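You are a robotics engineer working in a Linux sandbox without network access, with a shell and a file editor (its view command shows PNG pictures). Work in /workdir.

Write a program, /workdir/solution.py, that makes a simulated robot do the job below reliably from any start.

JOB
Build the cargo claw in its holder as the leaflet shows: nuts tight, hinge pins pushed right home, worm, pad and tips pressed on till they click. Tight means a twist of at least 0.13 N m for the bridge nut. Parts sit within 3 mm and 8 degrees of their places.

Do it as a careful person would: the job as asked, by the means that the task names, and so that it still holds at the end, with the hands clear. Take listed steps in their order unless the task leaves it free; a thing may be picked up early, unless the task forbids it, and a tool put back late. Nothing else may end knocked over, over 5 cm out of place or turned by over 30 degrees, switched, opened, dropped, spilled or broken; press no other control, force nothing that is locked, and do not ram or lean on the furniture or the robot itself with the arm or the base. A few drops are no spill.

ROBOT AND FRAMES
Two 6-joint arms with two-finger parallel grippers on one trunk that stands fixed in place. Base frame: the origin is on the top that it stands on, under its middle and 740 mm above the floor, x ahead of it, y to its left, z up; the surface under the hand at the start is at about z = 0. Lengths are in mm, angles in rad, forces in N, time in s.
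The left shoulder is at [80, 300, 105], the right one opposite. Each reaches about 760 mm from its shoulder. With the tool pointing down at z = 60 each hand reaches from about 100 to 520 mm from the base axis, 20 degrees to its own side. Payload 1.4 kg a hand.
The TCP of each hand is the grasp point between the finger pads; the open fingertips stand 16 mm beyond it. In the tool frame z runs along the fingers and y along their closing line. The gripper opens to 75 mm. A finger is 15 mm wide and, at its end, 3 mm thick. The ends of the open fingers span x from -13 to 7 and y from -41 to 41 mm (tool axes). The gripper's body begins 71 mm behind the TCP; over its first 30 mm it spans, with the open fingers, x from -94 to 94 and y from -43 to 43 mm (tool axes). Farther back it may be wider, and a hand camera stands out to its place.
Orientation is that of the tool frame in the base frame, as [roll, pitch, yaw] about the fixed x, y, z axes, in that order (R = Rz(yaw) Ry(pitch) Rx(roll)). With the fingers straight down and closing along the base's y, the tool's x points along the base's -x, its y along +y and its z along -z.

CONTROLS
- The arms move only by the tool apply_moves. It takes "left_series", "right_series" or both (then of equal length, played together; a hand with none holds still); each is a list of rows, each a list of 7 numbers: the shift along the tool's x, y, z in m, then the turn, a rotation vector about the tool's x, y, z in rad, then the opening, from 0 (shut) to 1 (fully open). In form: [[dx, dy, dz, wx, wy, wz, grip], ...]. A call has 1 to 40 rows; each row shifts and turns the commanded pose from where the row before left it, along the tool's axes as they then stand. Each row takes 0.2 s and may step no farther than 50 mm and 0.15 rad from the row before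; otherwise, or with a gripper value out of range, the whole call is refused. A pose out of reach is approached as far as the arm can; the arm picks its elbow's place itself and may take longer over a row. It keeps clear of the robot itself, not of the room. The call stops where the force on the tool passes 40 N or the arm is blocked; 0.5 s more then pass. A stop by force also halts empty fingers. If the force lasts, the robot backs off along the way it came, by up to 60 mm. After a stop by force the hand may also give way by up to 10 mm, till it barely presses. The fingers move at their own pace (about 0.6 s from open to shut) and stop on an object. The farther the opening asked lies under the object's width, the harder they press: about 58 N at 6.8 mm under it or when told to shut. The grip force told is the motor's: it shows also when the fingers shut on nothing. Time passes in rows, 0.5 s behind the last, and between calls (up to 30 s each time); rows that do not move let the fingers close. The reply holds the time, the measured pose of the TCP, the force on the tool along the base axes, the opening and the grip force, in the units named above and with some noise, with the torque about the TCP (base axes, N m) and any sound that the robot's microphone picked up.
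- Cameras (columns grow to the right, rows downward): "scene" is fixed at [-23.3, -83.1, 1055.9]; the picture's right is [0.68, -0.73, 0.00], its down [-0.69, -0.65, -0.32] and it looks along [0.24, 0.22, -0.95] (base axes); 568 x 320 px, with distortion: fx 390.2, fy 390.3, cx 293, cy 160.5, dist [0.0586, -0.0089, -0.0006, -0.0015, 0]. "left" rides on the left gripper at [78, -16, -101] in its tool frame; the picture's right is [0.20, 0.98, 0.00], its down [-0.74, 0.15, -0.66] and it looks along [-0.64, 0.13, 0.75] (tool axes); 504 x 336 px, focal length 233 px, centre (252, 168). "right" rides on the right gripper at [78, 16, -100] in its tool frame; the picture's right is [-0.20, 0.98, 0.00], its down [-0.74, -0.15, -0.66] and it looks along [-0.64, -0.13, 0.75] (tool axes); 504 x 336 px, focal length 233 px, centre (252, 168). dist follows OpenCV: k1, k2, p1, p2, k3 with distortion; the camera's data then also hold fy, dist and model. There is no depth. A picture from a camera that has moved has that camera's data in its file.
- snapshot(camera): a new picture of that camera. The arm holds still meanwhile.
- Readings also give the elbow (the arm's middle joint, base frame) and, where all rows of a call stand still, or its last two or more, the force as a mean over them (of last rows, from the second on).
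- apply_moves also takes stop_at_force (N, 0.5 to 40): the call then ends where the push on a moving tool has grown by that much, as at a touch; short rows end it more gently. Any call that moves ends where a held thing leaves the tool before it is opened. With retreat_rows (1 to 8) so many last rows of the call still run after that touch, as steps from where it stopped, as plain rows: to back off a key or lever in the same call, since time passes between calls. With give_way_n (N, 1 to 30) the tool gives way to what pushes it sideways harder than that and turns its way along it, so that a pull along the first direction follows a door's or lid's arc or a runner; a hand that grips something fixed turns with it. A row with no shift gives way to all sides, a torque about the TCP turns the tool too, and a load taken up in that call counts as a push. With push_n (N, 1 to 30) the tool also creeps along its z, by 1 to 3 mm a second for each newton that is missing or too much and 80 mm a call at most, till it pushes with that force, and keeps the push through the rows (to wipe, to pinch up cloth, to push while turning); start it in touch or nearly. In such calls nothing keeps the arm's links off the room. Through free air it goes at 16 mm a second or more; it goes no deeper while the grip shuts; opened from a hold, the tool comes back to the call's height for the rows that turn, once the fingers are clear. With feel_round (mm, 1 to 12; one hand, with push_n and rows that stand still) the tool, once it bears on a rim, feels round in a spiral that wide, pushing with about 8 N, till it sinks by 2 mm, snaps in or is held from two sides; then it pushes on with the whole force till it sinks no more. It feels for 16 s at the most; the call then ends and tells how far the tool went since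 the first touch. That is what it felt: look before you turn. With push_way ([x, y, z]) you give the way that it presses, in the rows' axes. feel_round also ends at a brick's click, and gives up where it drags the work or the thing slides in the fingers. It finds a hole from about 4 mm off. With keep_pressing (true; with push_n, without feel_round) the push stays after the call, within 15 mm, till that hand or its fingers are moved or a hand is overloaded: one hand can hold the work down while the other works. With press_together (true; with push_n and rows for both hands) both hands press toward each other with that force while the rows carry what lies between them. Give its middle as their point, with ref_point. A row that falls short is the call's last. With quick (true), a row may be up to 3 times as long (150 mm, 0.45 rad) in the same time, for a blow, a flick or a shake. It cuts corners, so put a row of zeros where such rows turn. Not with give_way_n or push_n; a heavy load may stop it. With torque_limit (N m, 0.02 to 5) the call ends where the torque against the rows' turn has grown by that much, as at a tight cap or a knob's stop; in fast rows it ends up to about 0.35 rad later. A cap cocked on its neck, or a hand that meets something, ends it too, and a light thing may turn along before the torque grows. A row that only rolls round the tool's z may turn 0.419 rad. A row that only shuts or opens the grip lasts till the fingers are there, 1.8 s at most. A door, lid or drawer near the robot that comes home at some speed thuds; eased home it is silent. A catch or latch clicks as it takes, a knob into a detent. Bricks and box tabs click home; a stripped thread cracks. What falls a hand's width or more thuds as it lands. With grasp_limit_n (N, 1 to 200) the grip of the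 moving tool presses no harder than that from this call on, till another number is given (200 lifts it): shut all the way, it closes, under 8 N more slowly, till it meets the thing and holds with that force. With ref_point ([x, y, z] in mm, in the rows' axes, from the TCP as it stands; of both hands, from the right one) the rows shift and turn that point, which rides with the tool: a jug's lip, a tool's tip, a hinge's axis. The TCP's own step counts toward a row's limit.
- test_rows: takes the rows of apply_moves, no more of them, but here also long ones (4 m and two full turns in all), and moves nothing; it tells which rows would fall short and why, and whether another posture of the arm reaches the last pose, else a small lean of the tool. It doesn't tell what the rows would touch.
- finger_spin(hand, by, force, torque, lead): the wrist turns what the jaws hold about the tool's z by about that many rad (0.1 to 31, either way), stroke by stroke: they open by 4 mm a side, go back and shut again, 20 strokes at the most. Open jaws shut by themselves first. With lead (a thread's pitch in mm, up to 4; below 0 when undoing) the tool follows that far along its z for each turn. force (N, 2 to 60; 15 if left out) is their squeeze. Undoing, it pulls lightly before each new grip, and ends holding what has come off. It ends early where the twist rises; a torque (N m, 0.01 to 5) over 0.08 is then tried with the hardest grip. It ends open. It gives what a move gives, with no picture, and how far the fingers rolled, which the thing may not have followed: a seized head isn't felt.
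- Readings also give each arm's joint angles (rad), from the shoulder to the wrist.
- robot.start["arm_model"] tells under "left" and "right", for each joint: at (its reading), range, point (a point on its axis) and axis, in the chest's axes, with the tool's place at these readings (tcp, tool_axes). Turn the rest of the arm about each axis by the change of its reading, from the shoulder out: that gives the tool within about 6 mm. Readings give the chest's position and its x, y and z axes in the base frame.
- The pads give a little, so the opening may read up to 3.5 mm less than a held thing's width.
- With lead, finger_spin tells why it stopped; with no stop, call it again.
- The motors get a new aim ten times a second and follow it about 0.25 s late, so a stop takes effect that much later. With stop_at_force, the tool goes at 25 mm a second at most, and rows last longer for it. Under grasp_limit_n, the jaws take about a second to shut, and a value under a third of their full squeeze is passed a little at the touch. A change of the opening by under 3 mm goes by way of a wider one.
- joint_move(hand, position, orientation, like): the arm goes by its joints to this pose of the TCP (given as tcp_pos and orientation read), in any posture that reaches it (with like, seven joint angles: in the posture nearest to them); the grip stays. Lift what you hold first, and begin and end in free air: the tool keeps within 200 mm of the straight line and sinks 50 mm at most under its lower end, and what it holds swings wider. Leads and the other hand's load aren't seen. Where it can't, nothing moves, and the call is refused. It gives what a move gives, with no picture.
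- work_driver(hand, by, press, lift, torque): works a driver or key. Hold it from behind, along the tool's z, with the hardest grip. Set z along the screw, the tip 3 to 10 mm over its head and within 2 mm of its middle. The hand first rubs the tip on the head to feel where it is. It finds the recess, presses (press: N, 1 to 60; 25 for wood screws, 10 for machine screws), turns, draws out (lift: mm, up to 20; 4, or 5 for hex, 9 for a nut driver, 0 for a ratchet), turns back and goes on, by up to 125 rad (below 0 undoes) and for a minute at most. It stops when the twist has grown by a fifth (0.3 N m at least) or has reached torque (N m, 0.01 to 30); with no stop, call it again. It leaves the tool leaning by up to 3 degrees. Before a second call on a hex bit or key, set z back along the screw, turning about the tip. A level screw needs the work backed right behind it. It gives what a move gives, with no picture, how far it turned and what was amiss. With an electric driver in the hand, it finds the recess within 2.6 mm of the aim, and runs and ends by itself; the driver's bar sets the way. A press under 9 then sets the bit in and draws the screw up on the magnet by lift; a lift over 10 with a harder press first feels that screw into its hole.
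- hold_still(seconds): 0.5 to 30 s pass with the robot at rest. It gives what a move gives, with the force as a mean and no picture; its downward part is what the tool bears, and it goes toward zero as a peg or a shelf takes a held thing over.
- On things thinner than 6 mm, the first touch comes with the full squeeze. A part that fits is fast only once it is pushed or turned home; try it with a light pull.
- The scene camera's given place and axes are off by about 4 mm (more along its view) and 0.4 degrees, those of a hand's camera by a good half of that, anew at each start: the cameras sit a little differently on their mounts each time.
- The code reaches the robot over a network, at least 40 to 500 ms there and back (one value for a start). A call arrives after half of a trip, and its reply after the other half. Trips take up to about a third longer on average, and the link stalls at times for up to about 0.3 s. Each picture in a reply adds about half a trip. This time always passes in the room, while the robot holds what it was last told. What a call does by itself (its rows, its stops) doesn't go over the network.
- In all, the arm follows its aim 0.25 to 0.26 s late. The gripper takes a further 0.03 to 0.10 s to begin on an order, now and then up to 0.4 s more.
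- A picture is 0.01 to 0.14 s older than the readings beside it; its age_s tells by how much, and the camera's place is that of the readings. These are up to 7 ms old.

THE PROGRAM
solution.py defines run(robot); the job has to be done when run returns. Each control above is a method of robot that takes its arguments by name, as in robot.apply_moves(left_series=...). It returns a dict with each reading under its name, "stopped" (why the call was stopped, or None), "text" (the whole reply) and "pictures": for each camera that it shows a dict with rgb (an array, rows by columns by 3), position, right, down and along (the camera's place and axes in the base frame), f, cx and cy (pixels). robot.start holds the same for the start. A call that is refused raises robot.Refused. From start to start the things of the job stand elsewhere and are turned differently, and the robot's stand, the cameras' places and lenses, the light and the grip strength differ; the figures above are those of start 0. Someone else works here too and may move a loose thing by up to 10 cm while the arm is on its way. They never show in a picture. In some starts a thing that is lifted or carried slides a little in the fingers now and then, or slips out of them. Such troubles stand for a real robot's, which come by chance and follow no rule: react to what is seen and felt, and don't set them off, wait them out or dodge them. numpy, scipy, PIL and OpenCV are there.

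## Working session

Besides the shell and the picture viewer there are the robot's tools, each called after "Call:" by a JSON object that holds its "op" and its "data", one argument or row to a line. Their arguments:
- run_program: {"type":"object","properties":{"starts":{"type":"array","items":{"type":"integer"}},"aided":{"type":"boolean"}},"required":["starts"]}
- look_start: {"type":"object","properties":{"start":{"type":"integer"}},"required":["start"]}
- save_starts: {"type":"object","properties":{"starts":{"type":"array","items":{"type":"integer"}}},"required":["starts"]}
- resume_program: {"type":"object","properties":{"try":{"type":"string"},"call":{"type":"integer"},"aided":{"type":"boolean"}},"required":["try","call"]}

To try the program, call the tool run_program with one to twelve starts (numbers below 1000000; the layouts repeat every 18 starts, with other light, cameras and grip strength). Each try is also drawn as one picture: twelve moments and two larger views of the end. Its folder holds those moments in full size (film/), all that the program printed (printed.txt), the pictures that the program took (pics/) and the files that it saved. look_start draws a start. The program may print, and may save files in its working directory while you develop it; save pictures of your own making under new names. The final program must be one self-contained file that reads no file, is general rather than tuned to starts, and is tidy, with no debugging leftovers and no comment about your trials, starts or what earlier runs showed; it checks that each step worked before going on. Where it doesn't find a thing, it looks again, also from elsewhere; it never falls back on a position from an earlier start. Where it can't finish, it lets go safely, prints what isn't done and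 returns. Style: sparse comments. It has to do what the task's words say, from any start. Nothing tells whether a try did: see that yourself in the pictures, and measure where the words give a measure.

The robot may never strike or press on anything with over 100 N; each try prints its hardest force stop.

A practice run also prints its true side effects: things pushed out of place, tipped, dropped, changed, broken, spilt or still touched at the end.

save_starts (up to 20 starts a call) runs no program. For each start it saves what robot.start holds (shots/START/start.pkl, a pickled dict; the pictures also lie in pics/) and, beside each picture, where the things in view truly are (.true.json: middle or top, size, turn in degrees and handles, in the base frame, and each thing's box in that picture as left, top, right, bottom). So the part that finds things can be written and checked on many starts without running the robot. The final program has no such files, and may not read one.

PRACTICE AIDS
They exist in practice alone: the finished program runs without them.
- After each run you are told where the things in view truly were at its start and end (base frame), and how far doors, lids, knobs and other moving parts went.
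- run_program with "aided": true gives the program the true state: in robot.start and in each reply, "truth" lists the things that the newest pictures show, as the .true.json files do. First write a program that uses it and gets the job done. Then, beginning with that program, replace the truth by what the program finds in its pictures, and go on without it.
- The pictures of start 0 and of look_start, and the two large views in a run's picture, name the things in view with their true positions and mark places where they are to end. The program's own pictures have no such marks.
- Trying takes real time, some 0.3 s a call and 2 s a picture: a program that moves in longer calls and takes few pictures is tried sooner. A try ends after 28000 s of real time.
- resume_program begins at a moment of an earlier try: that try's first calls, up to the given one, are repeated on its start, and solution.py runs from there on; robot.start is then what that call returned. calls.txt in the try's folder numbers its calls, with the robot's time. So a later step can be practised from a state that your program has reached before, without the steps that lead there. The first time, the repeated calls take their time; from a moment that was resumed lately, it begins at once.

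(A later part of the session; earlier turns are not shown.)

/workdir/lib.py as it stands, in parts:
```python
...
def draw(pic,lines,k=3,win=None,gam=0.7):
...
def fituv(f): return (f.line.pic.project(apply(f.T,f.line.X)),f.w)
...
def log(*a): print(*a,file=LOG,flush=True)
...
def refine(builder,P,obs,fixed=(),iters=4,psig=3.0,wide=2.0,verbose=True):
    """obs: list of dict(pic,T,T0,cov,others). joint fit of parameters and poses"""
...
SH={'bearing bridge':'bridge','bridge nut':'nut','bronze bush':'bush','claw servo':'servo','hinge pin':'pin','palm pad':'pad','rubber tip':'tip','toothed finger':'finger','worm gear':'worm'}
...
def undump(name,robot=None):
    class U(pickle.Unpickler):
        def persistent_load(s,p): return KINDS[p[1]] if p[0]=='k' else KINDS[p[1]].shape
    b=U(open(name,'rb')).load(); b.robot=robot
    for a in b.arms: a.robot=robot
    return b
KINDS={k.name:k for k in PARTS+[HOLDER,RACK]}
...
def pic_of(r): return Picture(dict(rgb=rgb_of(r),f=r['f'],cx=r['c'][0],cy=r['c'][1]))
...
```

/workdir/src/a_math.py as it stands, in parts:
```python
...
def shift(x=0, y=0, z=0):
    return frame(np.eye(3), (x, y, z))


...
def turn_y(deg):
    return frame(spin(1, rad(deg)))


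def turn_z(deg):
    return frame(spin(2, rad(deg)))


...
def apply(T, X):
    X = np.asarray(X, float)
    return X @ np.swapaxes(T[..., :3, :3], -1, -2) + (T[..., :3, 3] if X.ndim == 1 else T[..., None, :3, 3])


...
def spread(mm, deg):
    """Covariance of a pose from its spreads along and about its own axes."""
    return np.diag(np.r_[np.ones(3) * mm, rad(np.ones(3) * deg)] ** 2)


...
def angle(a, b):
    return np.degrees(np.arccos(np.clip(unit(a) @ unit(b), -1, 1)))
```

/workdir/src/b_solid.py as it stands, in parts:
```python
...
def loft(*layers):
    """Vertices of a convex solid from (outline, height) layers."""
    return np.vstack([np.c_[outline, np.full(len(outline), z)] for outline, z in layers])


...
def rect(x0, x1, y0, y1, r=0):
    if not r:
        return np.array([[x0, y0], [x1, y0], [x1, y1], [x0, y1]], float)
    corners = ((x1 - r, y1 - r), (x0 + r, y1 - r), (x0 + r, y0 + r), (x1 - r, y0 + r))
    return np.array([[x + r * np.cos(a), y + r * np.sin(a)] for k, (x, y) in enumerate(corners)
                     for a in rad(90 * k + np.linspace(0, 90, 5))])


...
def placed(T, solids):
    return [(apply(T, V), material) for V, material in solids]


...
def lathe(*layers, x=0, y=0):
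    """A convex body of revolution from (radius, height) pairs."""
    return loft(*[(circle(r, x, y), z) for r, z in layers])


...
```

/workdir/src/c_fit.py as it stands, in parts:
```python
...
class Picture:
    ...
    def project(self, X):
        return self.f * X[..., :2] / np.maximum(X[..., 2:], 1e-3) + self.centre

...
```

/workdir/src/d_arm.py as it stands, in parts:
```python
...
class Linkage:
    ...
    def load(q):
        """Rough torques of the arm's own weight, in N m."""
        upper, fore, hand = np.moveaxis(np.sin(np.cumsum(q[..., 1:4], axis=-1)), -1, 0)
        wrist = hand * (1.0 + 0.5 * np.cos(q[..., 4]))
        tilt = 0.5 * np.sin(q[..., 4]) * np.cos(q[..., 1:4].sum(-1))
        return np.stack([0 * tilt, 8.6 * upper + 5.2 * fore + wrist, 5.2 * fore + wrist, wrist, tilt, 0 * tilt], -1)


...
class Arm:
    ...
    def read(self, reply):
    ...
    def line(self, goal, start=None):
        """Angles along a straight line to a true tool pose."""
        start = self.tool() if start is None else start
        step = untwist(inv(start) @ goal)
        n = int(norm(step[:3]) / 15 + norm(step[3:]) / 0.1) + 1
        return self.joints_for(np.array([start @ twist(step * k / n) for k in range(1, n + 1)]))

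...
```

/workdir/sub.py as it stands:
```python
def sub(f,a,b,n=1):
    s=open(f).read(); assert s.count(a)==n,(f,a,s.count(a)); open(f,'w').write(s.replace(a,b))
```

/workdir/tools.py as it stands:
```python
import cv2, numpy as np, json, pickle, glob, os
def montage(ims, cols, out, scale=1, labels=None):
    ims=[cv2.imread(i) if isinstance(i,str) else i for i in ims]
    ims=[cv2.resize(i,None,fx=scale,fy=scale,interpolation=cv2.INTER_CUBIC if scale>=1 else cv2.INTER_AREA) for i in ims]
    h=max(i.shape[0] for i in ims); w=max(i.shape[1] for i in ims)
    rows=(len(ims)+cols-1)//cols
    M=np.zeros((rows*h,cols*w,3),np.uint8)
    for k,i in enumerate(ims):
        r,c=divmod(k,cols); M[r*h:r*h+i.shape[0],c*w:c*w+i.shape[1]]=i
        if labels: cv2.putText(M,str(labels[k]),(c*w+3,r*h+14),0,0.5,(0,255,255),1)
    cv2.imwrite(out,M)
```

View /workdir/v/a.png

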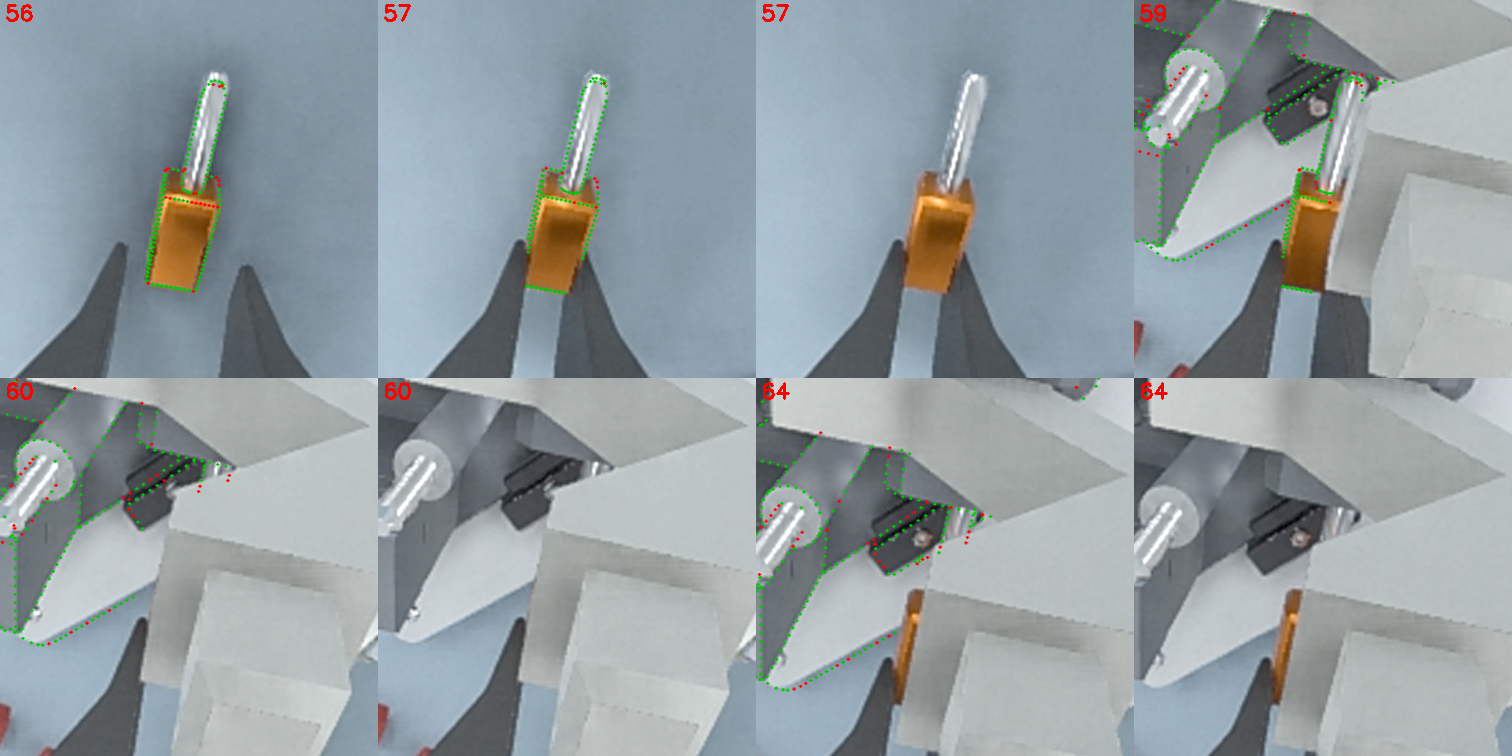

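```bash
cd /workdir && cat > rf.py <<'E'
"gather close-up observations of a kind from runs"
from lib import *
def gather(name,runs='runs/01[57]_*',minscore=0.6,tags=None,most=60):
    obs=[]
    for d in sorted(glob.glob(runs)):
        if not os.path.exists(d+'/rec.pkl'): continue
        for i,r in enumerate(pickle.load(open(d+'/rec.pkl','rb'))):
            if 'lens' not in r or (tags and r['tag'] not in tags): continue
            for f in r['fits'][:1]:
                if f[0]==name and f[2] and len(f[4])>40 and f[4].mean()>minscore*0.8:
                    w=r['w'][r['h']=='right']; T=inv(r['lens']); K=KINDS[name]
                    others=[(PALM,T)]+[(JAWS[s],T@shift(0,s*w/2)) for s in JAWS]
                    P=apply(f[1],K.middle)
                    for k,U in r['items']:
                        Q=apply(U,KINDS[k].middle)
                        if not (k==name and norm(P-Q)<8) and rad(angle(P,Q))<1.2*(K.radius/norm(P)+KINDS[k].radius/norm(Q))+0.05: others.append((KINDS[k].shape,U))
                    obs.append(dict(r=r,d=d,i=i,T=f[1],T0=f[1],others=others,tag=r['tag'],dist=norm(P),n=len(f[4]),cov=spread(2,3)))
    obs=[o for o in obs if o['dist']<190]
    obs=[obs[k] for k in np.unique(np.linspace(0,len(obs)-1,most).astype(int))]
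    for o in obs: o['pic']=pic_of(o['r']); o['step']=1.5
    return obs
def sheet(obs,K,r0=60,cols=5,plain=False,name='v/a.png',size=300):
    ims=[]
    for o in obs:
        c=o['pic'].project(apply(o['T'],K.middle)); f=o.get('fit')
        ims.append(draw(o['pic'],[] if plain or not f else [fituv(f)],size/2/r0,(c[0]-r0,c[1]-r0,2*r0,2*r0))[:size-2,:size-2])
    while len(ims)%cols: ims.append(0*ims[0])
    cv2.imwrite(name,np.vstack([np.hstack(ims[k:k+cols]) for k in range(0,len(ims),cols)]))
E
cat > t1.py <<'E'
from rf import *
obs=gather('pin',most=80); print(len(obs))
sheet(obs[::8],PIN,55,5,True,size=380)
E
python t1.py
```

```text
80
```

View /workdir/v/a.png

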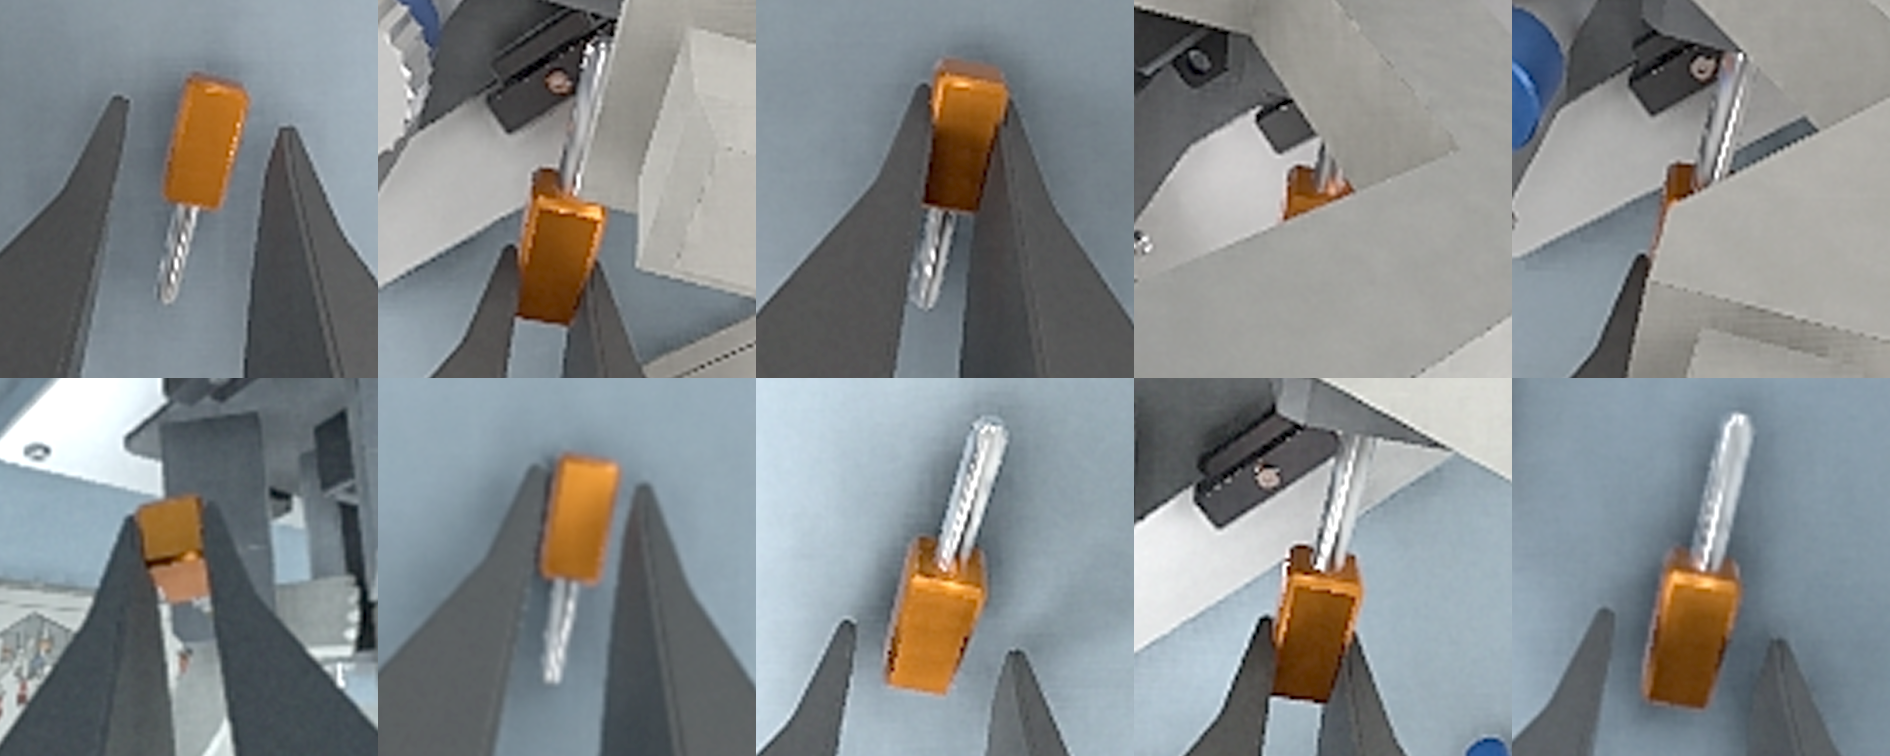

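```bash
cd /workdir && cat > t1.py <<'E'
from rf import *
obs=gather('pin',most=70,tags=('approach','sight')); obs=[o for o in obs if o['n']>150]; print(len(obs))
def rbox(h,z0,z1,e):
    L=[]
    for a in rad(np.linspace(0,90,5)):
        k=e*(1-np.sin(a)); L+= [(rect(-h+k,h-k,-h+k,h-k,max(e-k,0.02)),z0+e*(1-np.cos(a))),(rect(-h+k,h-k,-h+k,h-k,max(e-k,0.02)),z1-e*(1-np.cos(a)))]
    return loft(*L)
def build(p):
    p=G(p)
    return placed(turn_y(90),[(rbox(p.h,-p.a,0,p.e),'orange'),(lathe((p.r,0),(p.r,p.b-p.c),(p.r2,p.b)),'steel')])
P=dict(h=6,a=24.,b=23,c=1.5,r=2.4,r2=1.6,e=0.8)
for o in obs: o['cov']=spread(1.5,1.0)
for k in range(2): P=refine(build,P,obs,fixed=('h',),iters=4)
sheet(obs[::4][:10],PIN,55,5,size=380)
E
time python t1.py
```

```text
7
score 0.559 a=24.51?, b=23.90?, c=1.29?, r=2.30, r2=0.64?, e=2.05
score 0.56 a=24.56?, b=24.07?, c=1.01?, r=2.26, r2=0.17?, e=2.17Traceback (most recent call last):
  File "/workdir/t1.py", line 14, in <module>
    sheet(obs[::4][:10],PIN,55,5,size=380)
    ~~~~~^^^^^^^^^^^^^^^^^^^^^^^^^^^^^^^^^
  File "/workdir/rf.py", line 26, in sheet
    ims.append(draw(o['pic'],[] if plain or not f else [fituv(f)],size/2/r0,(c[0]-r0,c[1]-r0,2*r0,2*r0))[:size-2,:size-2])
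                                                        ~~~~~^^^
  File "/workdir/lib.py", line 19, in fituv
    def fituv(f): return (f.line.pic.project(apply(f.T,f.line.X)),f.w)
                                                                  ^^^
AttributeError: 'Fit' object has no attribute 'w'

real	0m4.153s
user	0m3.356s
sys	0m0.436s
```

View /workdir/v/a.png

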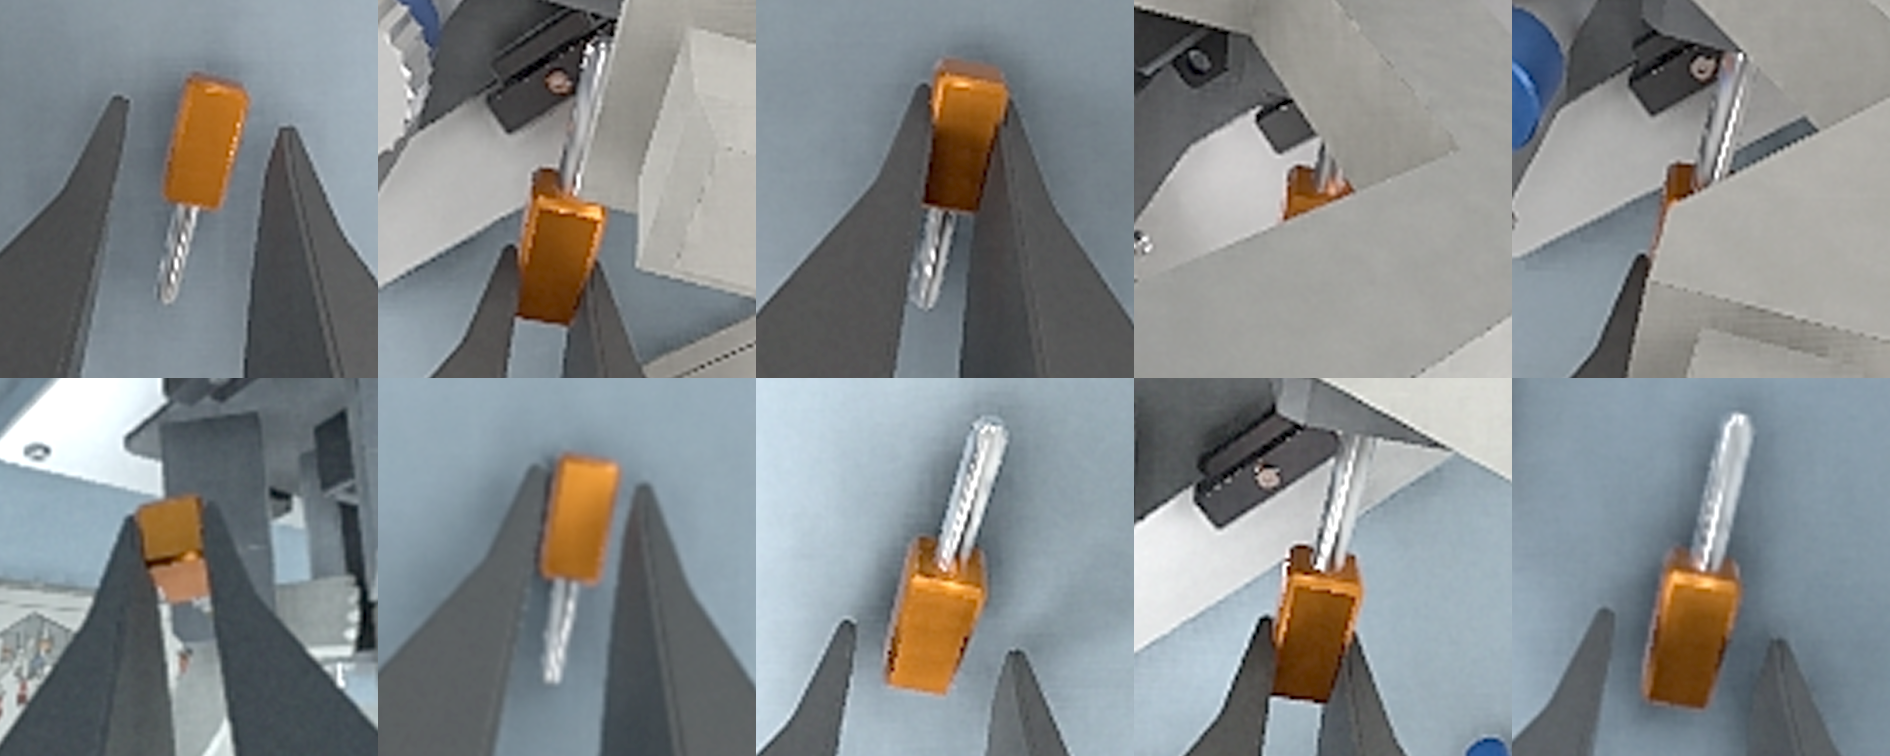

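```bash
cd /workdir && python - <<'E'
from sub import sub
sub('rf.py',"""obs.append(dict(r=r,d=d,i=i,T=f[1],T0=f[1],""","""T0=min((U for k,U in r['items'] if k==name),key=lambda U:norm(apply(U,K.middle)-P),default=f[1])
                    obs.append(dict(r=r,d=d,i=i,T=f[1],T0=T0,""")
sub('rf.py',"if plain or not f else","if plain or not f or not hasattr(f,'w') else")
E
cat > t1.py <<'E'
from rf import *
obs=gather('pin',most=90,tags=('approach','look')); print(len(obs),np.percentile([o['n'] for o in obs],[5,50,95]))
def rbox(h,z0,z1,e):
    L=[]
    for a in rad(np.linspace(0,90,5)):
        k=e*(1-np.sin(a)); L+= [(rect(-h+k,h-k,-h+k,h-k,max(e-k,0.02)),z0+e*(1-np.cos(a))),(rect(-h+k,h-k,-h+k,h-k,max(e-k,0.02)),z1-e*(1-np.cos(a)))]
    return loft(*L)
def build(p):
    p=G(p)
    return placed(turn_y(90),[(rbox(p.h,-p.a,0,p.e),'orange'),(lathe((p.r,0),(p.r,p.b-p.c),(p.r2,p.b)),'steel')])
P=dict(h=6,a=24.,b=23,c=1.5,r=2.4,r2=1.6,e=0.8)
for o in obs: o['cov']=spread([3,3,0.8],[0.4,0.4,3])
for k in range(2): P=refine(build,P,obs,fixed=(),iters=4)
sheet(obs[::len(obs)//10][:10],PIN,55,5,size=380)
E
time python t1.py
```

```text
55 [158. 171. 177.]
score 0.598 h=5.70, a=23.94, b=23.21, c=1.81, r=2.20, r2=0.88, e=1.66
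score 0.595 h=5.72, a=24.02, b=23.30?, c=0.83?, r=2.11, r2=0.36?, e=1.86
real	0m6.363s
user	0m5.203s
sys	0m0.327s
```

View /workdir/v/a.png

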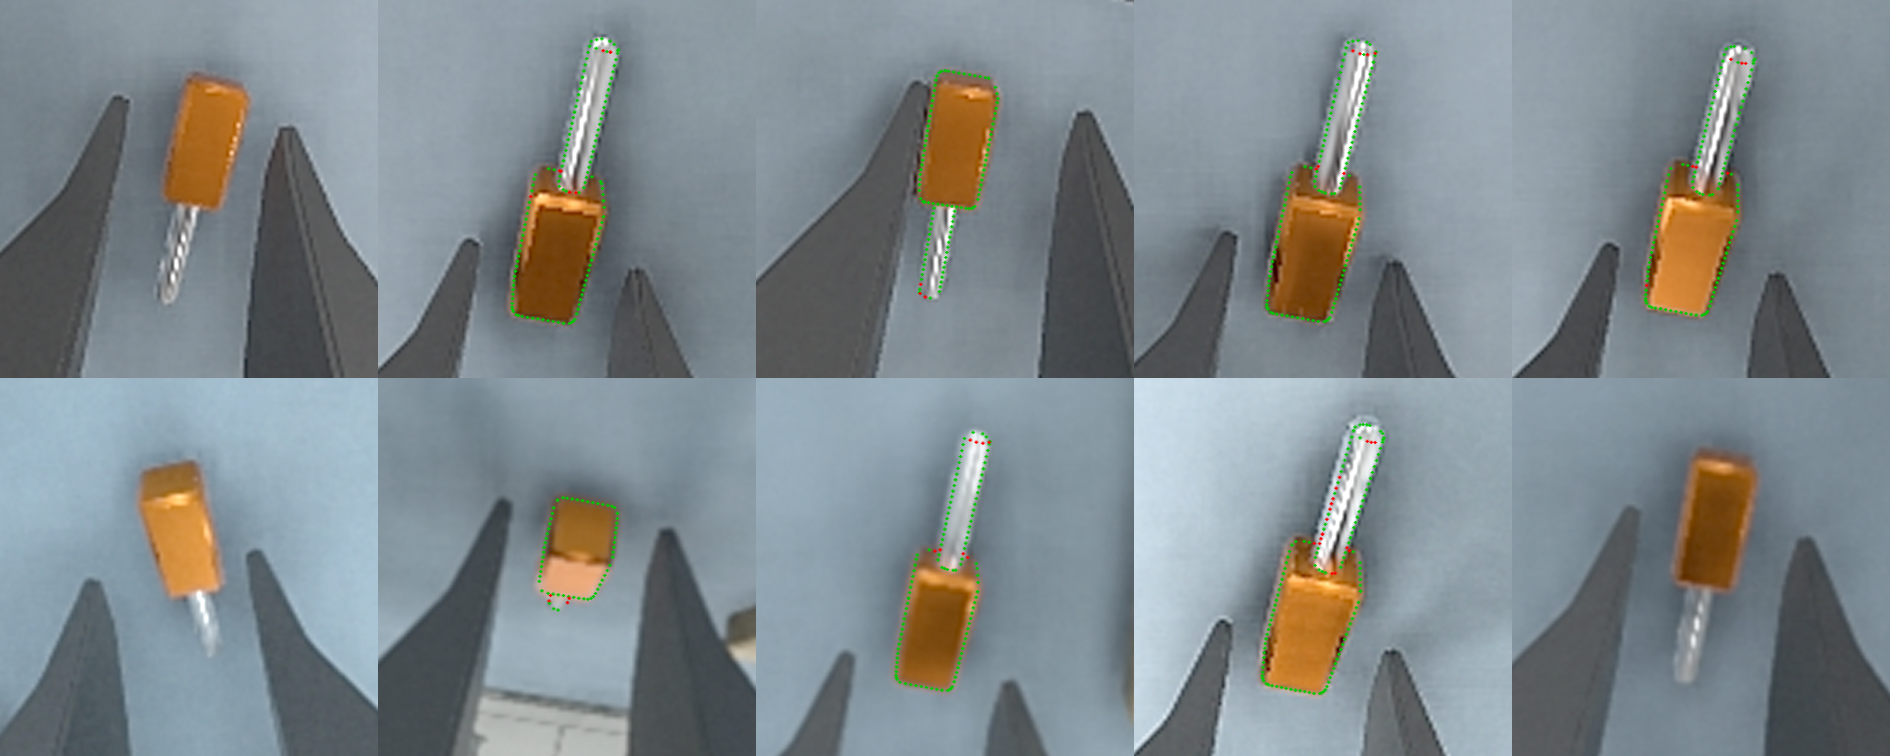

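```bash
cd /workdir && cat > an7.py <<'E'
"estimate vs truth of held parts, per sight"
from lib import *
name=sys.argv[1]; K=KINDS[name]
BOX={'pin':box(-24,23,-6,6,-6,6)}.get(name,box(*np.c_[K.shape.V.min(0),K.shape.V.max(0)].ravel()))
for d in sorted(glob.glob('runs/'+sys.argv[2])):
    R=pickle.load(open(d+'/rec.pkl','rb')); line=[]; b=undump(d+'/end.pkl'); 
    for i,r in enumerate(R):
        if 'items' not in r or not r['fits'] or r['fits'][0][0]!=name: continue
        H=[r['C']@U for k,U in r['items'] if k=='holder'][0]
        P=apply(r['fits'][0][1],K.middle); U=min((U for k,U in r['items'] if k==name),key=lambda U:norm(apply(U,K.middle)-P)); W=r['C']@U
        t=[t for t in r['truth'] or [] if SH.get(t['name'])==name and norm(t['centre']-apply(W,K.middle))<20]
        if not t: continue
        t=t[0]; z=apply(W,BOX)[:,2]
        if r['tag'] in('approach',) and line and line[-1][0]!='a': print(d[5:],' '.join(line)); line=[]
        line.append('%s%d(%+.1f %+.1f)'%(r['tag'][0],i,np.mean(t['foot_top_z'])-(z.max()+z.min())/2,np.ptp(t['foot_top_z'])-np.ptp(z)))
    if line: print(d[5:],' '.join(line))
E
python an7.py pin '017_*' | cut -c1-250
```

```text
017_start0 l71(-0.9 -0.1)
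017_start0 a72(-0.2 -0.0) s73(-1.0 -1.2) s74(+0.3 -0.9) r75(+0.3 -0.0) l76(-0.9 -0.3)
017_start0 a77(-0.1 -0.1) s78(+2.1 -2.4) s79(+1.4 +2.3) s80(+0.1 +2.5) s81(+1.7 +2.7) s82(+1.2 +3.3) s83(+0.1 +2.3) s84(-0.4 +1.9) s85(+0.2 +2.0) s86(-1.0 +2.5) s87(-0.1 +1.7) s88(-0.7 +3.1) s89(-0.4 +1.6) s90(-2.1 +2.7) r91(-0.9 +1.0)
017_start11 l31(-0.9 -0.3)
017_start11 a32(-0.0 -0.0) s33(+0.3 -0.3) s34(+0.4 +0.4) s35(-0.1 -0.3) s36(+8.3 -1.0) r37(+3.5 +5.6) l38(-3.1 -0.3) l39(-1.1 -0.2)
017_start11 a40(-0.4 -0.1) s41(-0.7 +0.2) s42(-1.0 +0.9) r43(+0.5 -0.2) l44(-1.6 -0.3)
017_start11 a45(-0.1 -0.0) s46(-0.8 -0.1) s47(-0.9 +0.8) r48(-0.8 -0.2) l49(-0.3 -0.2)
017_start11 a50(-0.7 -0.1) s51(-0.4 -0.1) s52(+0.2 +0.8) s53(-1.1 -0.2) s54(-0.7 -0.8) r55(-0.4 +0.4)
017_start13 l47(-1.4 -0.1)
017_start13 a48(-0.5 -0.1) s49(-1.0 -0.4) s50(-2.0 -0.5) s51(-1.3 +0.4) s52(+1.4 +0.5) s53(-1.7 -0.0) s54(-1.2 -0.5) s55(+0.3 -0.7) s56(-0.9 +0.6) s57(-1.0 -0.1) s58(-3.0 +3.3) r59(-1.3 +3.9) l60(+0.8 -0.0)
017_start13 a61(-0.1 -0.2) s62(+0.3 -1.2) s63(+0.4 +0.9) r64(+0.6 -0.1) l65(-0.4 -0.1)
017_start13 a66(-0.4 -0.1) s67(-0.2 -1.6) s68(+1.6 +0.7) s69(+1.4 +0.7) s70(+1.6 +1.6) r71(-0.1 -0.1) l72(-0.2 -0.1)
017_start13 a73(+0.0 -0.0) s74(+0.5 -0.7) s75(+1.3 +1.3) s76(+0.5 +1.7) s77(+2.3 +1.1) r78(-1.0 +1.7)
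017_start14 l100(-0.7 -0.1)
017_start14 a101(-0.4 -0.0) s102(-1.6 +0.7) s103(-1.1 +0.1) s104(-1.0 +0.1) s105(+0.0 -0.6) s106(-1.6 +0.2) s107(-0.6 +0.1) r108(-0.9 -0.5)
017_start3 l36(-0.1 -0.2)
017_start3 a37(-0.2 -0.1) s38(+1.1 -2.5) s39(+2.6 +1.8) s40(+2.3 +2.1) s41(+3.3 +2.4) s42(+2.2 +1.9) s43(+1.3 +2.1) s44(+0.6 +1.8) s45(+0.4 +1.3) s46(-2.2 +2.6) s47(-0.1 +3.2) s48(-0.6 +3.7) s49(-2.0 +3.4) r50(-0.8 +1.9) l51(-0.5 -0.1)
017_start3 a52(-0.2 -0.0) s53(+0.3 -0.4) s54(-0.8 +0.2) r55(+0.6 -0.0) l56(-0.6 -0.1)
017_start3 a57(-0.0 -0.1) s58(+0.2 -1.5) s59(+1.0 -0.1) s60(+2.4 -0.3) s61(+2.9 +0.6) s62(+1.0 -1.1) s63(+0.8 +0.4) s64(+0.2 +0.2) s65(+0.3 +0.9) s66(+0.9 +1.6) s67(-0.3 -0.2) s68(-0.4 -1.3) s69(+0.5 +1.1) r70(-0.4 +0.6)
017_start4 l72(-0.3 -0.2)
017_start4 a73(-0.1 -0.0) s74(-0.5 -0.2) s75(-0.8 -0.1) r76(+0.2 -0.0) l77(-0.6 -0.2)
017_start4 a78(+0.1 -0.1) s79(+0.5 -1.6) s80(+1.8 -1.0) s81(+3.2 +5.9) s82(+4.5 +6.2) s83(+2.5 +5.6) s84(+2.9 +4.1) s86(+2.2 +4.1) s88(-0.2 +3.7) s89(-1.0 +1.9) s90(+0.1 +1.7) s91(-2.5 +2.9) r92(+0.3 +1.3)
017_start8 l43(-1.0 -0.5)
017_start8 a44(-0.2 -0.2) s45(+0.4 -1.3) s46(+1.4 +0.9) s47(+0.7 +1.1) s48(+0.5 +0.5) r49(-1.1 +3.0) l50(-0.6 -0.2)
017_start8 a51(-0.1 -0.0) s52(-0.2 -0.4) s53(-0.5 -0.1) r54(+0.3 -0.2) l55(-0.5 -0.3)
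017_start8 a56(-0.0 -0.1) s57(+0.8 -1.8) s58(+2.0 +2.0) s59(+1.5 +2.2) s60(+1.8 +2.1) s61(+1.5 +1.2) s62(+0.9 +2.1) s63(+0.4 +2.3) s64(+9.0 -14.8) s65(-7.4 +2.6) s66(-7.5 +2.0) s67(-9.9 +1.3) s68(-7.6 +1.8) s69(-8.7 -3.5) s70(-3.0 +3.1) s71(-4.4 +2.9
```

```bash
cd /workdir && for k in servo bush finger tip; do echo $k; python an7.py $k '017_*' | sed 's/017_start//; s/ l[0-9]*([^)]*)//g' | grep a | cut -c1-210; done
```

```text
servo
0 a25(-0.2 -0.2) s26(+0.6 +0.2) s27(-0.6 +0.9) s28(-1.6 +0.6) s29(+1.0 -0.8) s30(-0.8 +0.6) s31(-0.0 -1.0) s32(-2.3 +0.3) s33(-0.5 +0.9) s34(-1.7 +0.1) s35(-0.1 +0.4) r36(-1.0 -0.1)
14 a19(+3.5 +9.0)
14 a21(-0.4 -0.2) s22(+1.0 -0.1) s23(+1.8 +0.9) s24(+0.3 -0.4) s25(-0.0 -1.2) s26(-0.7 -0.0) s27(+0.0 -0.8) s28(-0.6 -0.6) s29(+0.1 +0.9) r30(+0.4 -0.1)
4 a22(-1.3 -0.2) s23(+1.3 +0.6) s24(-1.7 +0.2) s25(-0.1 +0.0) s26(-1.5 -0.4) s27(-0.8 -0.6) s28(+0.4 +0.0) s29(-1.8 -1.1) s30(-0.6 -0.3) s31(-0.1 +0.6) r32(+0.1 -0.2)
9 a17(-0.7 -0.1) s18(-0.6 +0.4)
bush
0 a44(+0.1 -0.1) s45(+0.1 -0.5) s46(+0.4 +0.9) s47(+0.0 -0.4) s48(+0.4 -0.3) r49(+0.2 -0.3)
14 a38(-0.0 -0.1) s39(+0.3 +0.5) s40(+1.3 -0.5) s41(+1.0 -0.3) s42(+1.3 +0.7) r43(+0.6 -0.1)
4 a44(-2.7 -0.3) s45(+1.2 -0.1) s46(-0.5 -0.1) s47(+0.9 +0.8) s48(-0.6 -0.3) s49(+0.3 +0.6) s50(-0.5 -0.2) s51(+0.5 -0.2) s52(-0.5 -0.4) s53(-0.1 -0.6) s54(-1.0 -0.5) s55(-0.5 +0.8) s56(+0.3 +0.6) r57(+1.1 -0.1
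finger
0 a65(-0.4 -0.3) s66(-1.2 +0.4) s67(+1.1 -0.3) s68(-0.9 -0.2) s69(+1.5 -0.1) r70(-0.7 -0.7)
11 a18(-0.4 -0.1) s19(+0.1 -0.8) s20(+1.2 -0.3) s21(-1.0 -0.2) s22(-2.1 -0.2) r23(+1.3 -0.4)
11 a25(-2.0 -0.4) s26(+1.1 -0.2) s27(-0.1 +0.8) s28(-0.5 +0.6) s29(-1.2 -0.2) r30(-0.6 -0.0)
13 a20(-1.0 -0.8) s21(-0.3 -0.7) s22(-2.3 -0.1) r23(+0.5 -0.1)
13 a25(-0.5 -0.2) s26(-1.4 -0.6) s27(-1.6 +0.8) s28(-1.2 +0.8) s29(-2.8 +0.7) s30(-0.4 -0.8) s31(-1.3 +0.6) r32(-0.4 -0.9)
13 a34(-0.9 -0.3) s35(-0.7 -0.4) s36(-1.5 +0.9) r37(-0.8 -0.1)
13 a39(-0.4 -0.0) s40(-1.0 -1.4) s41(-0.5 +0.9) s42(-0.8 +1.4) s43(-2.0 -1.1) s44(-0.1 -0.9) s45(-2.0 -0.1) r46(-0.2 -0.7)
14 a53(-0.3 -0.2) s54(-0.0 -0.2) s55(+1.5 +0.7) s56(-0.0 +0.7) s57(+1.7 +0.7) s58(-0.7 -0.3) s59(+2.3 +0.7) s60(+3.5 -0.6) s61(-0.1 -1.3) s62(+3.4 -0.5) s63(+3.1 -0.4) s64(+2.0 +0.2) s65(+3.9 -0.3) s66(+4.2 +0.
14 a91(-0.0 -0.1) s92(+0.3 +0.5) s93(+0.9 -0.3) s94(+0.5 -0.1) s95(+0.3 -0.9) s96(-0.1 +0.5) s97(-0.3 -0.5) s98(-0.1 +0.6) r99(-0.5 -0.7)
3 a20(+0.1 -0.1) s21(+0.9 -0.3) s22(+0.1 +0.8) s23(+1.2 -0.1) s24(-0.7 +0.8) r25(+0.3 -0.5)
3 a27(-0.2 -0.5) s28(+0.3 -0.2) s29(+0.5 -0.3) s30(-0.5 +0.5) s31(-1.9 +1.6) s32(-0.1 +0.3) s33(+0.7 -0.3) s34(-0.7 -0.2) r35(+0.0 -0.6)
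4 a66(+0.3 -0.2) s67(+0.4 +0.1) s68(+0.5 -0.1) s69(+0.8 -0.1) s70(+0.6 -0.1) r71(-0.6 -0.5)
8 a25(-0.2 -0.5) s26(+1.5 -0.6) s27(-0.8 -0.2) r28(+0.7 -0.2)
8 a30(-0.5 -0.2) s31(-0.1 -0.7) s32(+0.1 +0.8) s33(-0.3 +0.7) s34(+0.4 -0.6) r35(-0.3 -0.9)
8 a37(+0.1 -0.2) s38(-0.8 +0.9) s39(-0.3 +0.6) s40(-0.1 -0.4) s41(+0.1 -0.1) r42(-0.9 -0.7)
tip
0 a93(+0.3 -0.0) s94(-0.8 -0.1) s95(-0.4 -0.1) s96(-0.6 -0.1) s97(-2.2 +0.7) s98(-0.2 -0.2) s99(-1.2 +0.7) s100(-0.2 +0.9) s101(-2.3 +0.7) s102(+0.0 -0.1) r103(-1.0 +0.8)
11 a66(+0.1 -0.0) s67(-0.6 -0.3) s68(+0.3 +0.5) s69(-1.1 +0.8) r70(-1.3 -0.1)
3 a80(+0.2 -0.0) s81(-0.5 -0.3) s82(+0.2 -0.2) s83(-1.0 -0.3) r84(-1.0 -0.1)
4 a94(+0.3 -0.0) s95(-1.1 -0.5) s96(-0.5 -0.1) s97(-0.3 -0.1) s98(-0.3 -0.4) r99(-1.5 -0.1)
8 a81(-0.1 -0.0) s82(-0.6 -0.2)
```

```bash
cd /workdir && ./lg 017_start0 "^MOVE 121" 38 "nudge|advance|align "; ./lg 017_start4 "^MOVE 113" 30 "nudge|advance|align "
```

```text
MOVE 121 servo left 6.2 154 46 22 -> 324 127 27 lean 25 0 10.1 38.8 0 0 21.9 
 #24 servo:0.8/2.2 
 #25 servo:0.8/3.3 
 closing -1.1 0.7 0.7 0.5 -0.2 -0.3 true 158 52 22 yaw -138.0 z 0.0 44.0 
 closed 39.5 57.6 -0.9 -0.1 0.9 
 #26 servo:0.8/1.5 14.2 -10.2 36.1 
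 carry 1.9 -0.6 -0.1 1.6 1.1 -0.2 -0.6 58 10.0 0 0 21.9 
 #27 servo:0.7/1.0 holder:0.7/2.1 14.0 -10.2 36.2 
 #28 servo:0.6/1.4 holder:0.7/4.3 13.7 -10.2 36.3 
 #29 servo:0.5/1.3 holder:0.7/2.5 13.6 -10.1 36.4 
 aligned 163 0 -0.2 -0.3 10.5 true 322 142 62 yaw -90.0 z 40.0 84.0 
 pressed False -1.2 -0.0 6.5 -1.3 1.1 3.9 0
 pressed False -0.4 -1.6 7.5 -0.1 -0.4 5.3 0
 #30 servo:0.6/0.9 holder:0.7/4.1 13.5 -10.2 36.4 
 bearing -0.2 0.1 6.3 0.9 0.2 0.6 7.5 791.8 true 322 143 56 yaw -88.0 z 33.0 78.0 
 learnt -1.4 -0.1 7.4 
 #31 servo:0.5/1.0 holder:0.7/2.7 14.1 -10.4 35.1 
 aligned 174 1 0.2 0.1 9.7 true 324 141 59 yaw -90.0 z 37.0 81.0 
 pressed False 0.6 -0.1 7.8 -0.7 0.1 4.3 0
 pressed False 1.7 -1.4 9.1 1.5 -1.2 5.5 0
 #32 servo:0.6/1.9 holder:0.7/2.9 15.2 -10.3 34.6 
 bearing 0 0.3 7.5 0.6 0.2 0.4 3.5 1014.4 true 324 144 56 yaw -89.0 z 33.0 78.0 
 learnt -0.2 0.2 7.7 
 #33 servo:0.5/1.9 holder:0.7/1.9 14.9 -10.2 34.5 
 aligned 184 2 0.6 -0.8 10.8 true 325 144 60 yaw -89.0 z 37.0 82.0 
 pressed False 1.0 0.0 8.2 -0.8 0.1 5.3 0
 pressed False 1.6 -0.8 8.6 0.8 -1.4 4.6 0
 #34 servo:0.6/1.8 holder:0.7/1.9 16.1 -10.2 34.0 
 bearing -0.3 -0.0 7.7 0.5 0.2 0.3 3 1110.8 true 325 143 56 yaw -88.0 z 33.0 78.0 
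 learnt -0.4 -0.0 7.8 
 #35 servo:0.5/2.5 holder:0.7/1.2 15.6 -10.2 34.1 
 aligned 192 3 0.4 0.0 10.8 true 326 143 59 yaw -90.0 z 37.0 82.0 
 pressed True 0.8 1.5 3.9 0.5 0.3 0.7 0
 pressed True 0.7 1.2 0.3 0.9 -0.5 -0.6 0
 check 0.5 0.5 2.0
 #36 servo:0.5/1.4 holder:0.7/2.7 
 released 200 servo True 0.2 0.3 0.0 0 -0.0 -0.0 true 325 143 36 yaw -90.0 z 14.0 58.0 
CHECKPOINT 102 199.9 cpu 26
MOVE 113 servo right 7.4 451 68 22 -> 325 84 27 lean 30 0 10.1 38.8 0 0 22.1 
 crept -1.4 -0.4 0.2 0.3 0.1 0.3 
 #21 servo:0.7/1.8 
 crept -1.2 -0.1 0.3 -0.2 -0.1 -1.0 
 #22 servo:0.7/4.8 
 closing -0.2 0.9 1.0 -0.2 -0.5 -0.4 true 452 68 22 yaw -7.0 z 0.0 44.0 
 closed 39.6 50.3 1 0.5 -0.3 
 crept -1.4 -0.0 0.4 -0.8 0.4 -0.7 
 #23 servo:0.7/1.1 18.1 -10.2 34.9 
 carry 2.2 1.0 0.6 0.6 1.5 0.4 0.9 58 10.0 0 0 21.5 
 #24 servo:0.7/1.4 holder:0.7/1.2 17.9 -10.3 35.0 
 #25 servo:0.5/1.9 holder:0.7/1.8 18.1 -10.3 34.9 
 aligned 141 0 0.1 0.0 10.8 true 322 90 56 yaw -89.0 z 34.0 79.0 
 pressed False 0.1 -1.2 8.1 -0.6 -2.3 3.2 0
 pressed False 0.4 -0.1 8.9 -0.5 -1.4 5.3 0
 #26 servo:0.5/1.8 holder:0.6/2.2 18.9 -10.2 34.6 
 bearing -1.0 -0.1 7.3 1 0.2 0.6 4.3 911.1 true 324 93 56 yaw -89.0 z 34.0 78.0 
 learnt -1.4 -0.0 7.7 
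 #27 servo:0.6/1.2 holder:0.7/1.1 19.3 -10.1 34.1 
 #28 servo:0.5/0.6 holder:0.7/1.8 19.3 -10.1 34.0 
 aligned 152 1 -0.3 -0.5 9.3 true 324 93 58 yaw -90.0 z 36.0 81.0 
 pressed False -0.7 0.2 8.5 -0.9 -0.5 4.1 0
 pressed False -0.2 0.5 9.0 0.9 -0.5 4.6 0
 #29 servo:0.6/0.8 holder:0.6/2.2 19.7 -10.2 33.9 
 bearing -1.5 -0.0 7.6 0.6 0.2 0.4 3.6 1041.6 true 324 93 56 yaw -90.0 z 34.0 78.0 
 learnt -1.6 -0.0 7.7 
 #30 servo:0.5/0.8 holder:0.6/1.4 19.9 -10.2 33.7 
 #31 servo:0.5/0.9 holder:0.7/2.4 19.7 -10.1 33.8 
 aligned 166 2 -0.0 -0.2 9.4 true 328 92 58 yaw -91.0 z 36.0 81.0 
 pressed True 0.0 -1.5 3.4 0.4 0.3 0.1 0
```

```bash
cd /workdir && cat > an8.py <<'E'
"error (true - estimate) of the held part at the last sight before the first touch, relative to the holder, in tool axes"
from lib import *
def true_holder(H): return shift(325.6 if H[0,3]>300 else 275.6,132.8+50*round((H[1,3]-132.8)/50))@turn_z(0.7)
MID={'pin':(-0.5,0,0),'finger':(-1.3,0,50.5)}
def errs(d,i,R):
    r=R[i]; name=r['fits'][0][0]; K=KINDS[name]; mid=np.array(MID.get(name,K.middle))
    H=[r['C']@U for k,U in r['items'] if k=='holder'][0]
    P=apply(r['fits'][0][1],K.middle); U=min((U for k,U in r['items'] if k==name),key=lambda U:norm(apply(U,K.middle)-P)); W=true_holder(H)@inv(H)@r['C']@U
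    t=[t for t in r['truth'] or [] if SH.get(t['name'])==name and norm(t['centre']-apply(W,mid))<20]
    if not t: return
    e=t[0]['centre']-apply(W,mid); T=r['C']@inv(r['lens'])
    return e,e@T[:3,:3],angle(T[:3,2],-UP)
if __name__=='__main__':
  out={}
  for d in sorted(glob.glob('runs/'+sys.argv[1])):
    R=pickle.load(open(d+'/rec.pkl','rb')); L=open(d+'/log.txt').read()
    for blk in L.split('\nMOVE')[1:]:
        if 'aligned' not in blk: continue
        pre=blk.split('aligned')[0]; ids=[int(x) for x in re.findall(r'#(\d+) \w+:[^\n]*holder',pre)][-2:]
        es=[e for e in (errs(d,i,R) for i in ids) if e]
        if es: out.setdefault(R[ids[-1]]['fits'][0][0],[]).append((d[-2:]+R[ids[-1]]['h'][0],ids[-1],np.mean([e[1] for e in es],0),es[0][2],blk.count('aligned')))
  for k,v in out.items():
    print(k,'mean',np.mean([x[2] for x in v],0).round(1),'sd',np.std([x[2] for x in v],0).round(1),'tries',[x[4] for x in v])
    if len(sys.argv)>2: print('    ','; '.join('%s#%d %s l%d'%(x[0],x[1],' '.join('%.1f'%y for y in x[2]),x[3]) for x in v))
E
python an8.py '017_*' v
```

```text
servo mean [ 2.1  0.3 -1.3] sd [0.5 0.1 0.8] tries [4, 3, 3]
     t0l#29 2.8 0.3 -2.2 l23; 14l#24 1.8 0.4 -1.4 l14; t4r#25 1.8 0.2 -0.2 l28
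worm mean [ 1.9  0.1 -0.7] sd [0.6 0.5 1. ] tries [1, 1, 2]
     t0l#41 1.5 0.2 0.4 l16; 14r#35 1.5 0.6 -0.5 l13; t4l#39 2.8 -0.6 -2.0 l15
bush mean [ 1.  -0.7 -0.6] sd [0.4 0.3 0.2] tries [1, 1, 5]
     t0l#47 0.7 -1.0 -0.7 l1; 14r#41 1.5 -0.5 -0.8 l15; t4l#47 0.9 -0.5 -0.3 l9
bridge mean [0.6 0.5 0.4] sd [0.6 0.5 0.5] tries [3, 1, 1, 1, 1, 1, 1]
     t0r#55 -0.7 1.6 1.1 l20; 10r#32 0.5 0.1 1.0 l13; 14r#49 0.6 0.9 0.5 l25; t2r#22 0.9 0.4 0.1 l14; t4l#62 1.3 -0.0 0.2 l9; t5r#23 0.7 0.3 -0.3 l4; t7r#28 0.5 0.3 0.3 l14
finger mean [ 0.1  0.1 -0.3] sd [0.6 0.8 0.6] tries [1, 1, 1, 2, 2, 11, 2, 1, 2, 1, 1, 1]
     t0l#68 -0.6 -0.3 0.1 l19; 11l#21 -1.4 -0.1 -0.5 l33; 11r#28 0.1 0.3 -0.0 l34; 13l#28 0.8 0.7 0.8 l18; 13r#42 0.2 1.1 0.2 l18; 14l#57 -0.3 -1.1 -0.3 l34; 14r#94 0.9 1.6 -1.1 l8; t3r#23 0.1 0.1 -1.5 l39; t3l#30 0.3 -1.4 -0.6 l25; t4l#69 0.5 -0.1 -0.5 l24; t8l#33 0.8 0.6 0.0 l9; t8l#40 0.3 -0.2 0.1 l20
pin mean [ 1.2 -0.1 -1.3] sd [0.7 0.5 1.4] tries [5, 1, 1, 3, 1, 2, 4, 5, 4, 1, 6]
     t0l#81 1.6 -0.3 -1.4 l10; 11l#35 2.0 0.2 -0.8 l84; 11r#53 0.5 0.7 -0.1 l35; 13l#51 1.6 0.9 -0.5 l35; 13l#76 0.3 -0.2 -1.0 l7; 14l#104 0.1 -0.2 1.5 l33; t3l#41 1.7 -0.7 -3.0 l10; t3l#60 1.1 -0.8 -2.3 l5; t4l#81 1.8 -0.8 -3.6 l4; t8l#47 0.3 -0.1 -0.8 l9; t8l#59 1.8 -0.1 -2.6 l5
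tip mean [ 0.8  0.7 -0.1] sd [0.5 0.3 0.5] tries [4, 1, 1, 1]
     t0l#96 1.2 0.3 -0.1 l24; 11r#69 0.3 0.5 -0.4 l30; t3r#83 0.3 1.1 0.7 l19; t4l#98 1.4 0.8 -0.4 l30
nut mean [0.8 0.1 0.1] sd [0.6 0.5 0.6] tries [1, 1, 1, 1, 1, 2, 1, 1]
     10r#40 0.5 0.6 0.7 l13; 10r#47 1.0 -0.4 0.7 l18; t2r#29 1.0 0.5 0.1 l13; t2r#36 1.0 -0.2 -0.0 l13; t5r#30 0.4 0.9 -0.3 l16; t5r#37 1.6 0.0 -1.1 l24; t7r#35 1.2 -0.4 -0.2 l36; t7r#42 -0.4 0.1 1.0 l20
```

```bash
cd /workdir && python - <<'E'
from sub import sub
sub('rf.py',"if not (k==name and norm(P-Q)<8) and","if not (k==name and norm(P-Q)<K.radius) and")
sub('rf.py',"runs='runs/01[57]_*'","runs='runs/01[4-9]_*'")
sub('rf.py',"def sheet(","""def close(name,most=60):
    obs=gather(name,most=400,tags=('approach','look')); obs=[o for o in obs if (o['r']['C']@o['T0'])[2,3]<30]
    obs=[obs[k] for k in np.unique(np.linspace(0,len(obs)-1,most).astype(int))]
    for o in obs: o['cov']=spread([3,3,0.8],[0.4,0.4,3])
    return obs
def sheet(""")
E
cat > t1.py <<'E'
from rf import *
ims=[]
for name in sys.argv[1].split(','):
    K=KINDS[name]; obs=close(name); print(name,len(obs))
    obs=[o for o in obs if o['tag']=='approach']; obs=[obs[k] for k in np.linspace(0,len(obs)-1,4).astype(int)]
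    for o in obs: o['fit']=Fit(o['pic'],K.shape,o['T0'],spread([3,3,0.1],[0.05,0.05,3]),o['others'],o['T0'],step=1.5)
    sheet(obs,K,K.radius*2.3,4,size=440); ims.append(cv2.imread('v/a.png'))
cv2.imwrite('v/a.png',np.vstack(ims))
E
python t1.py servo,worm,tip
```

```text
servo 50
worm 23
tip 21
```

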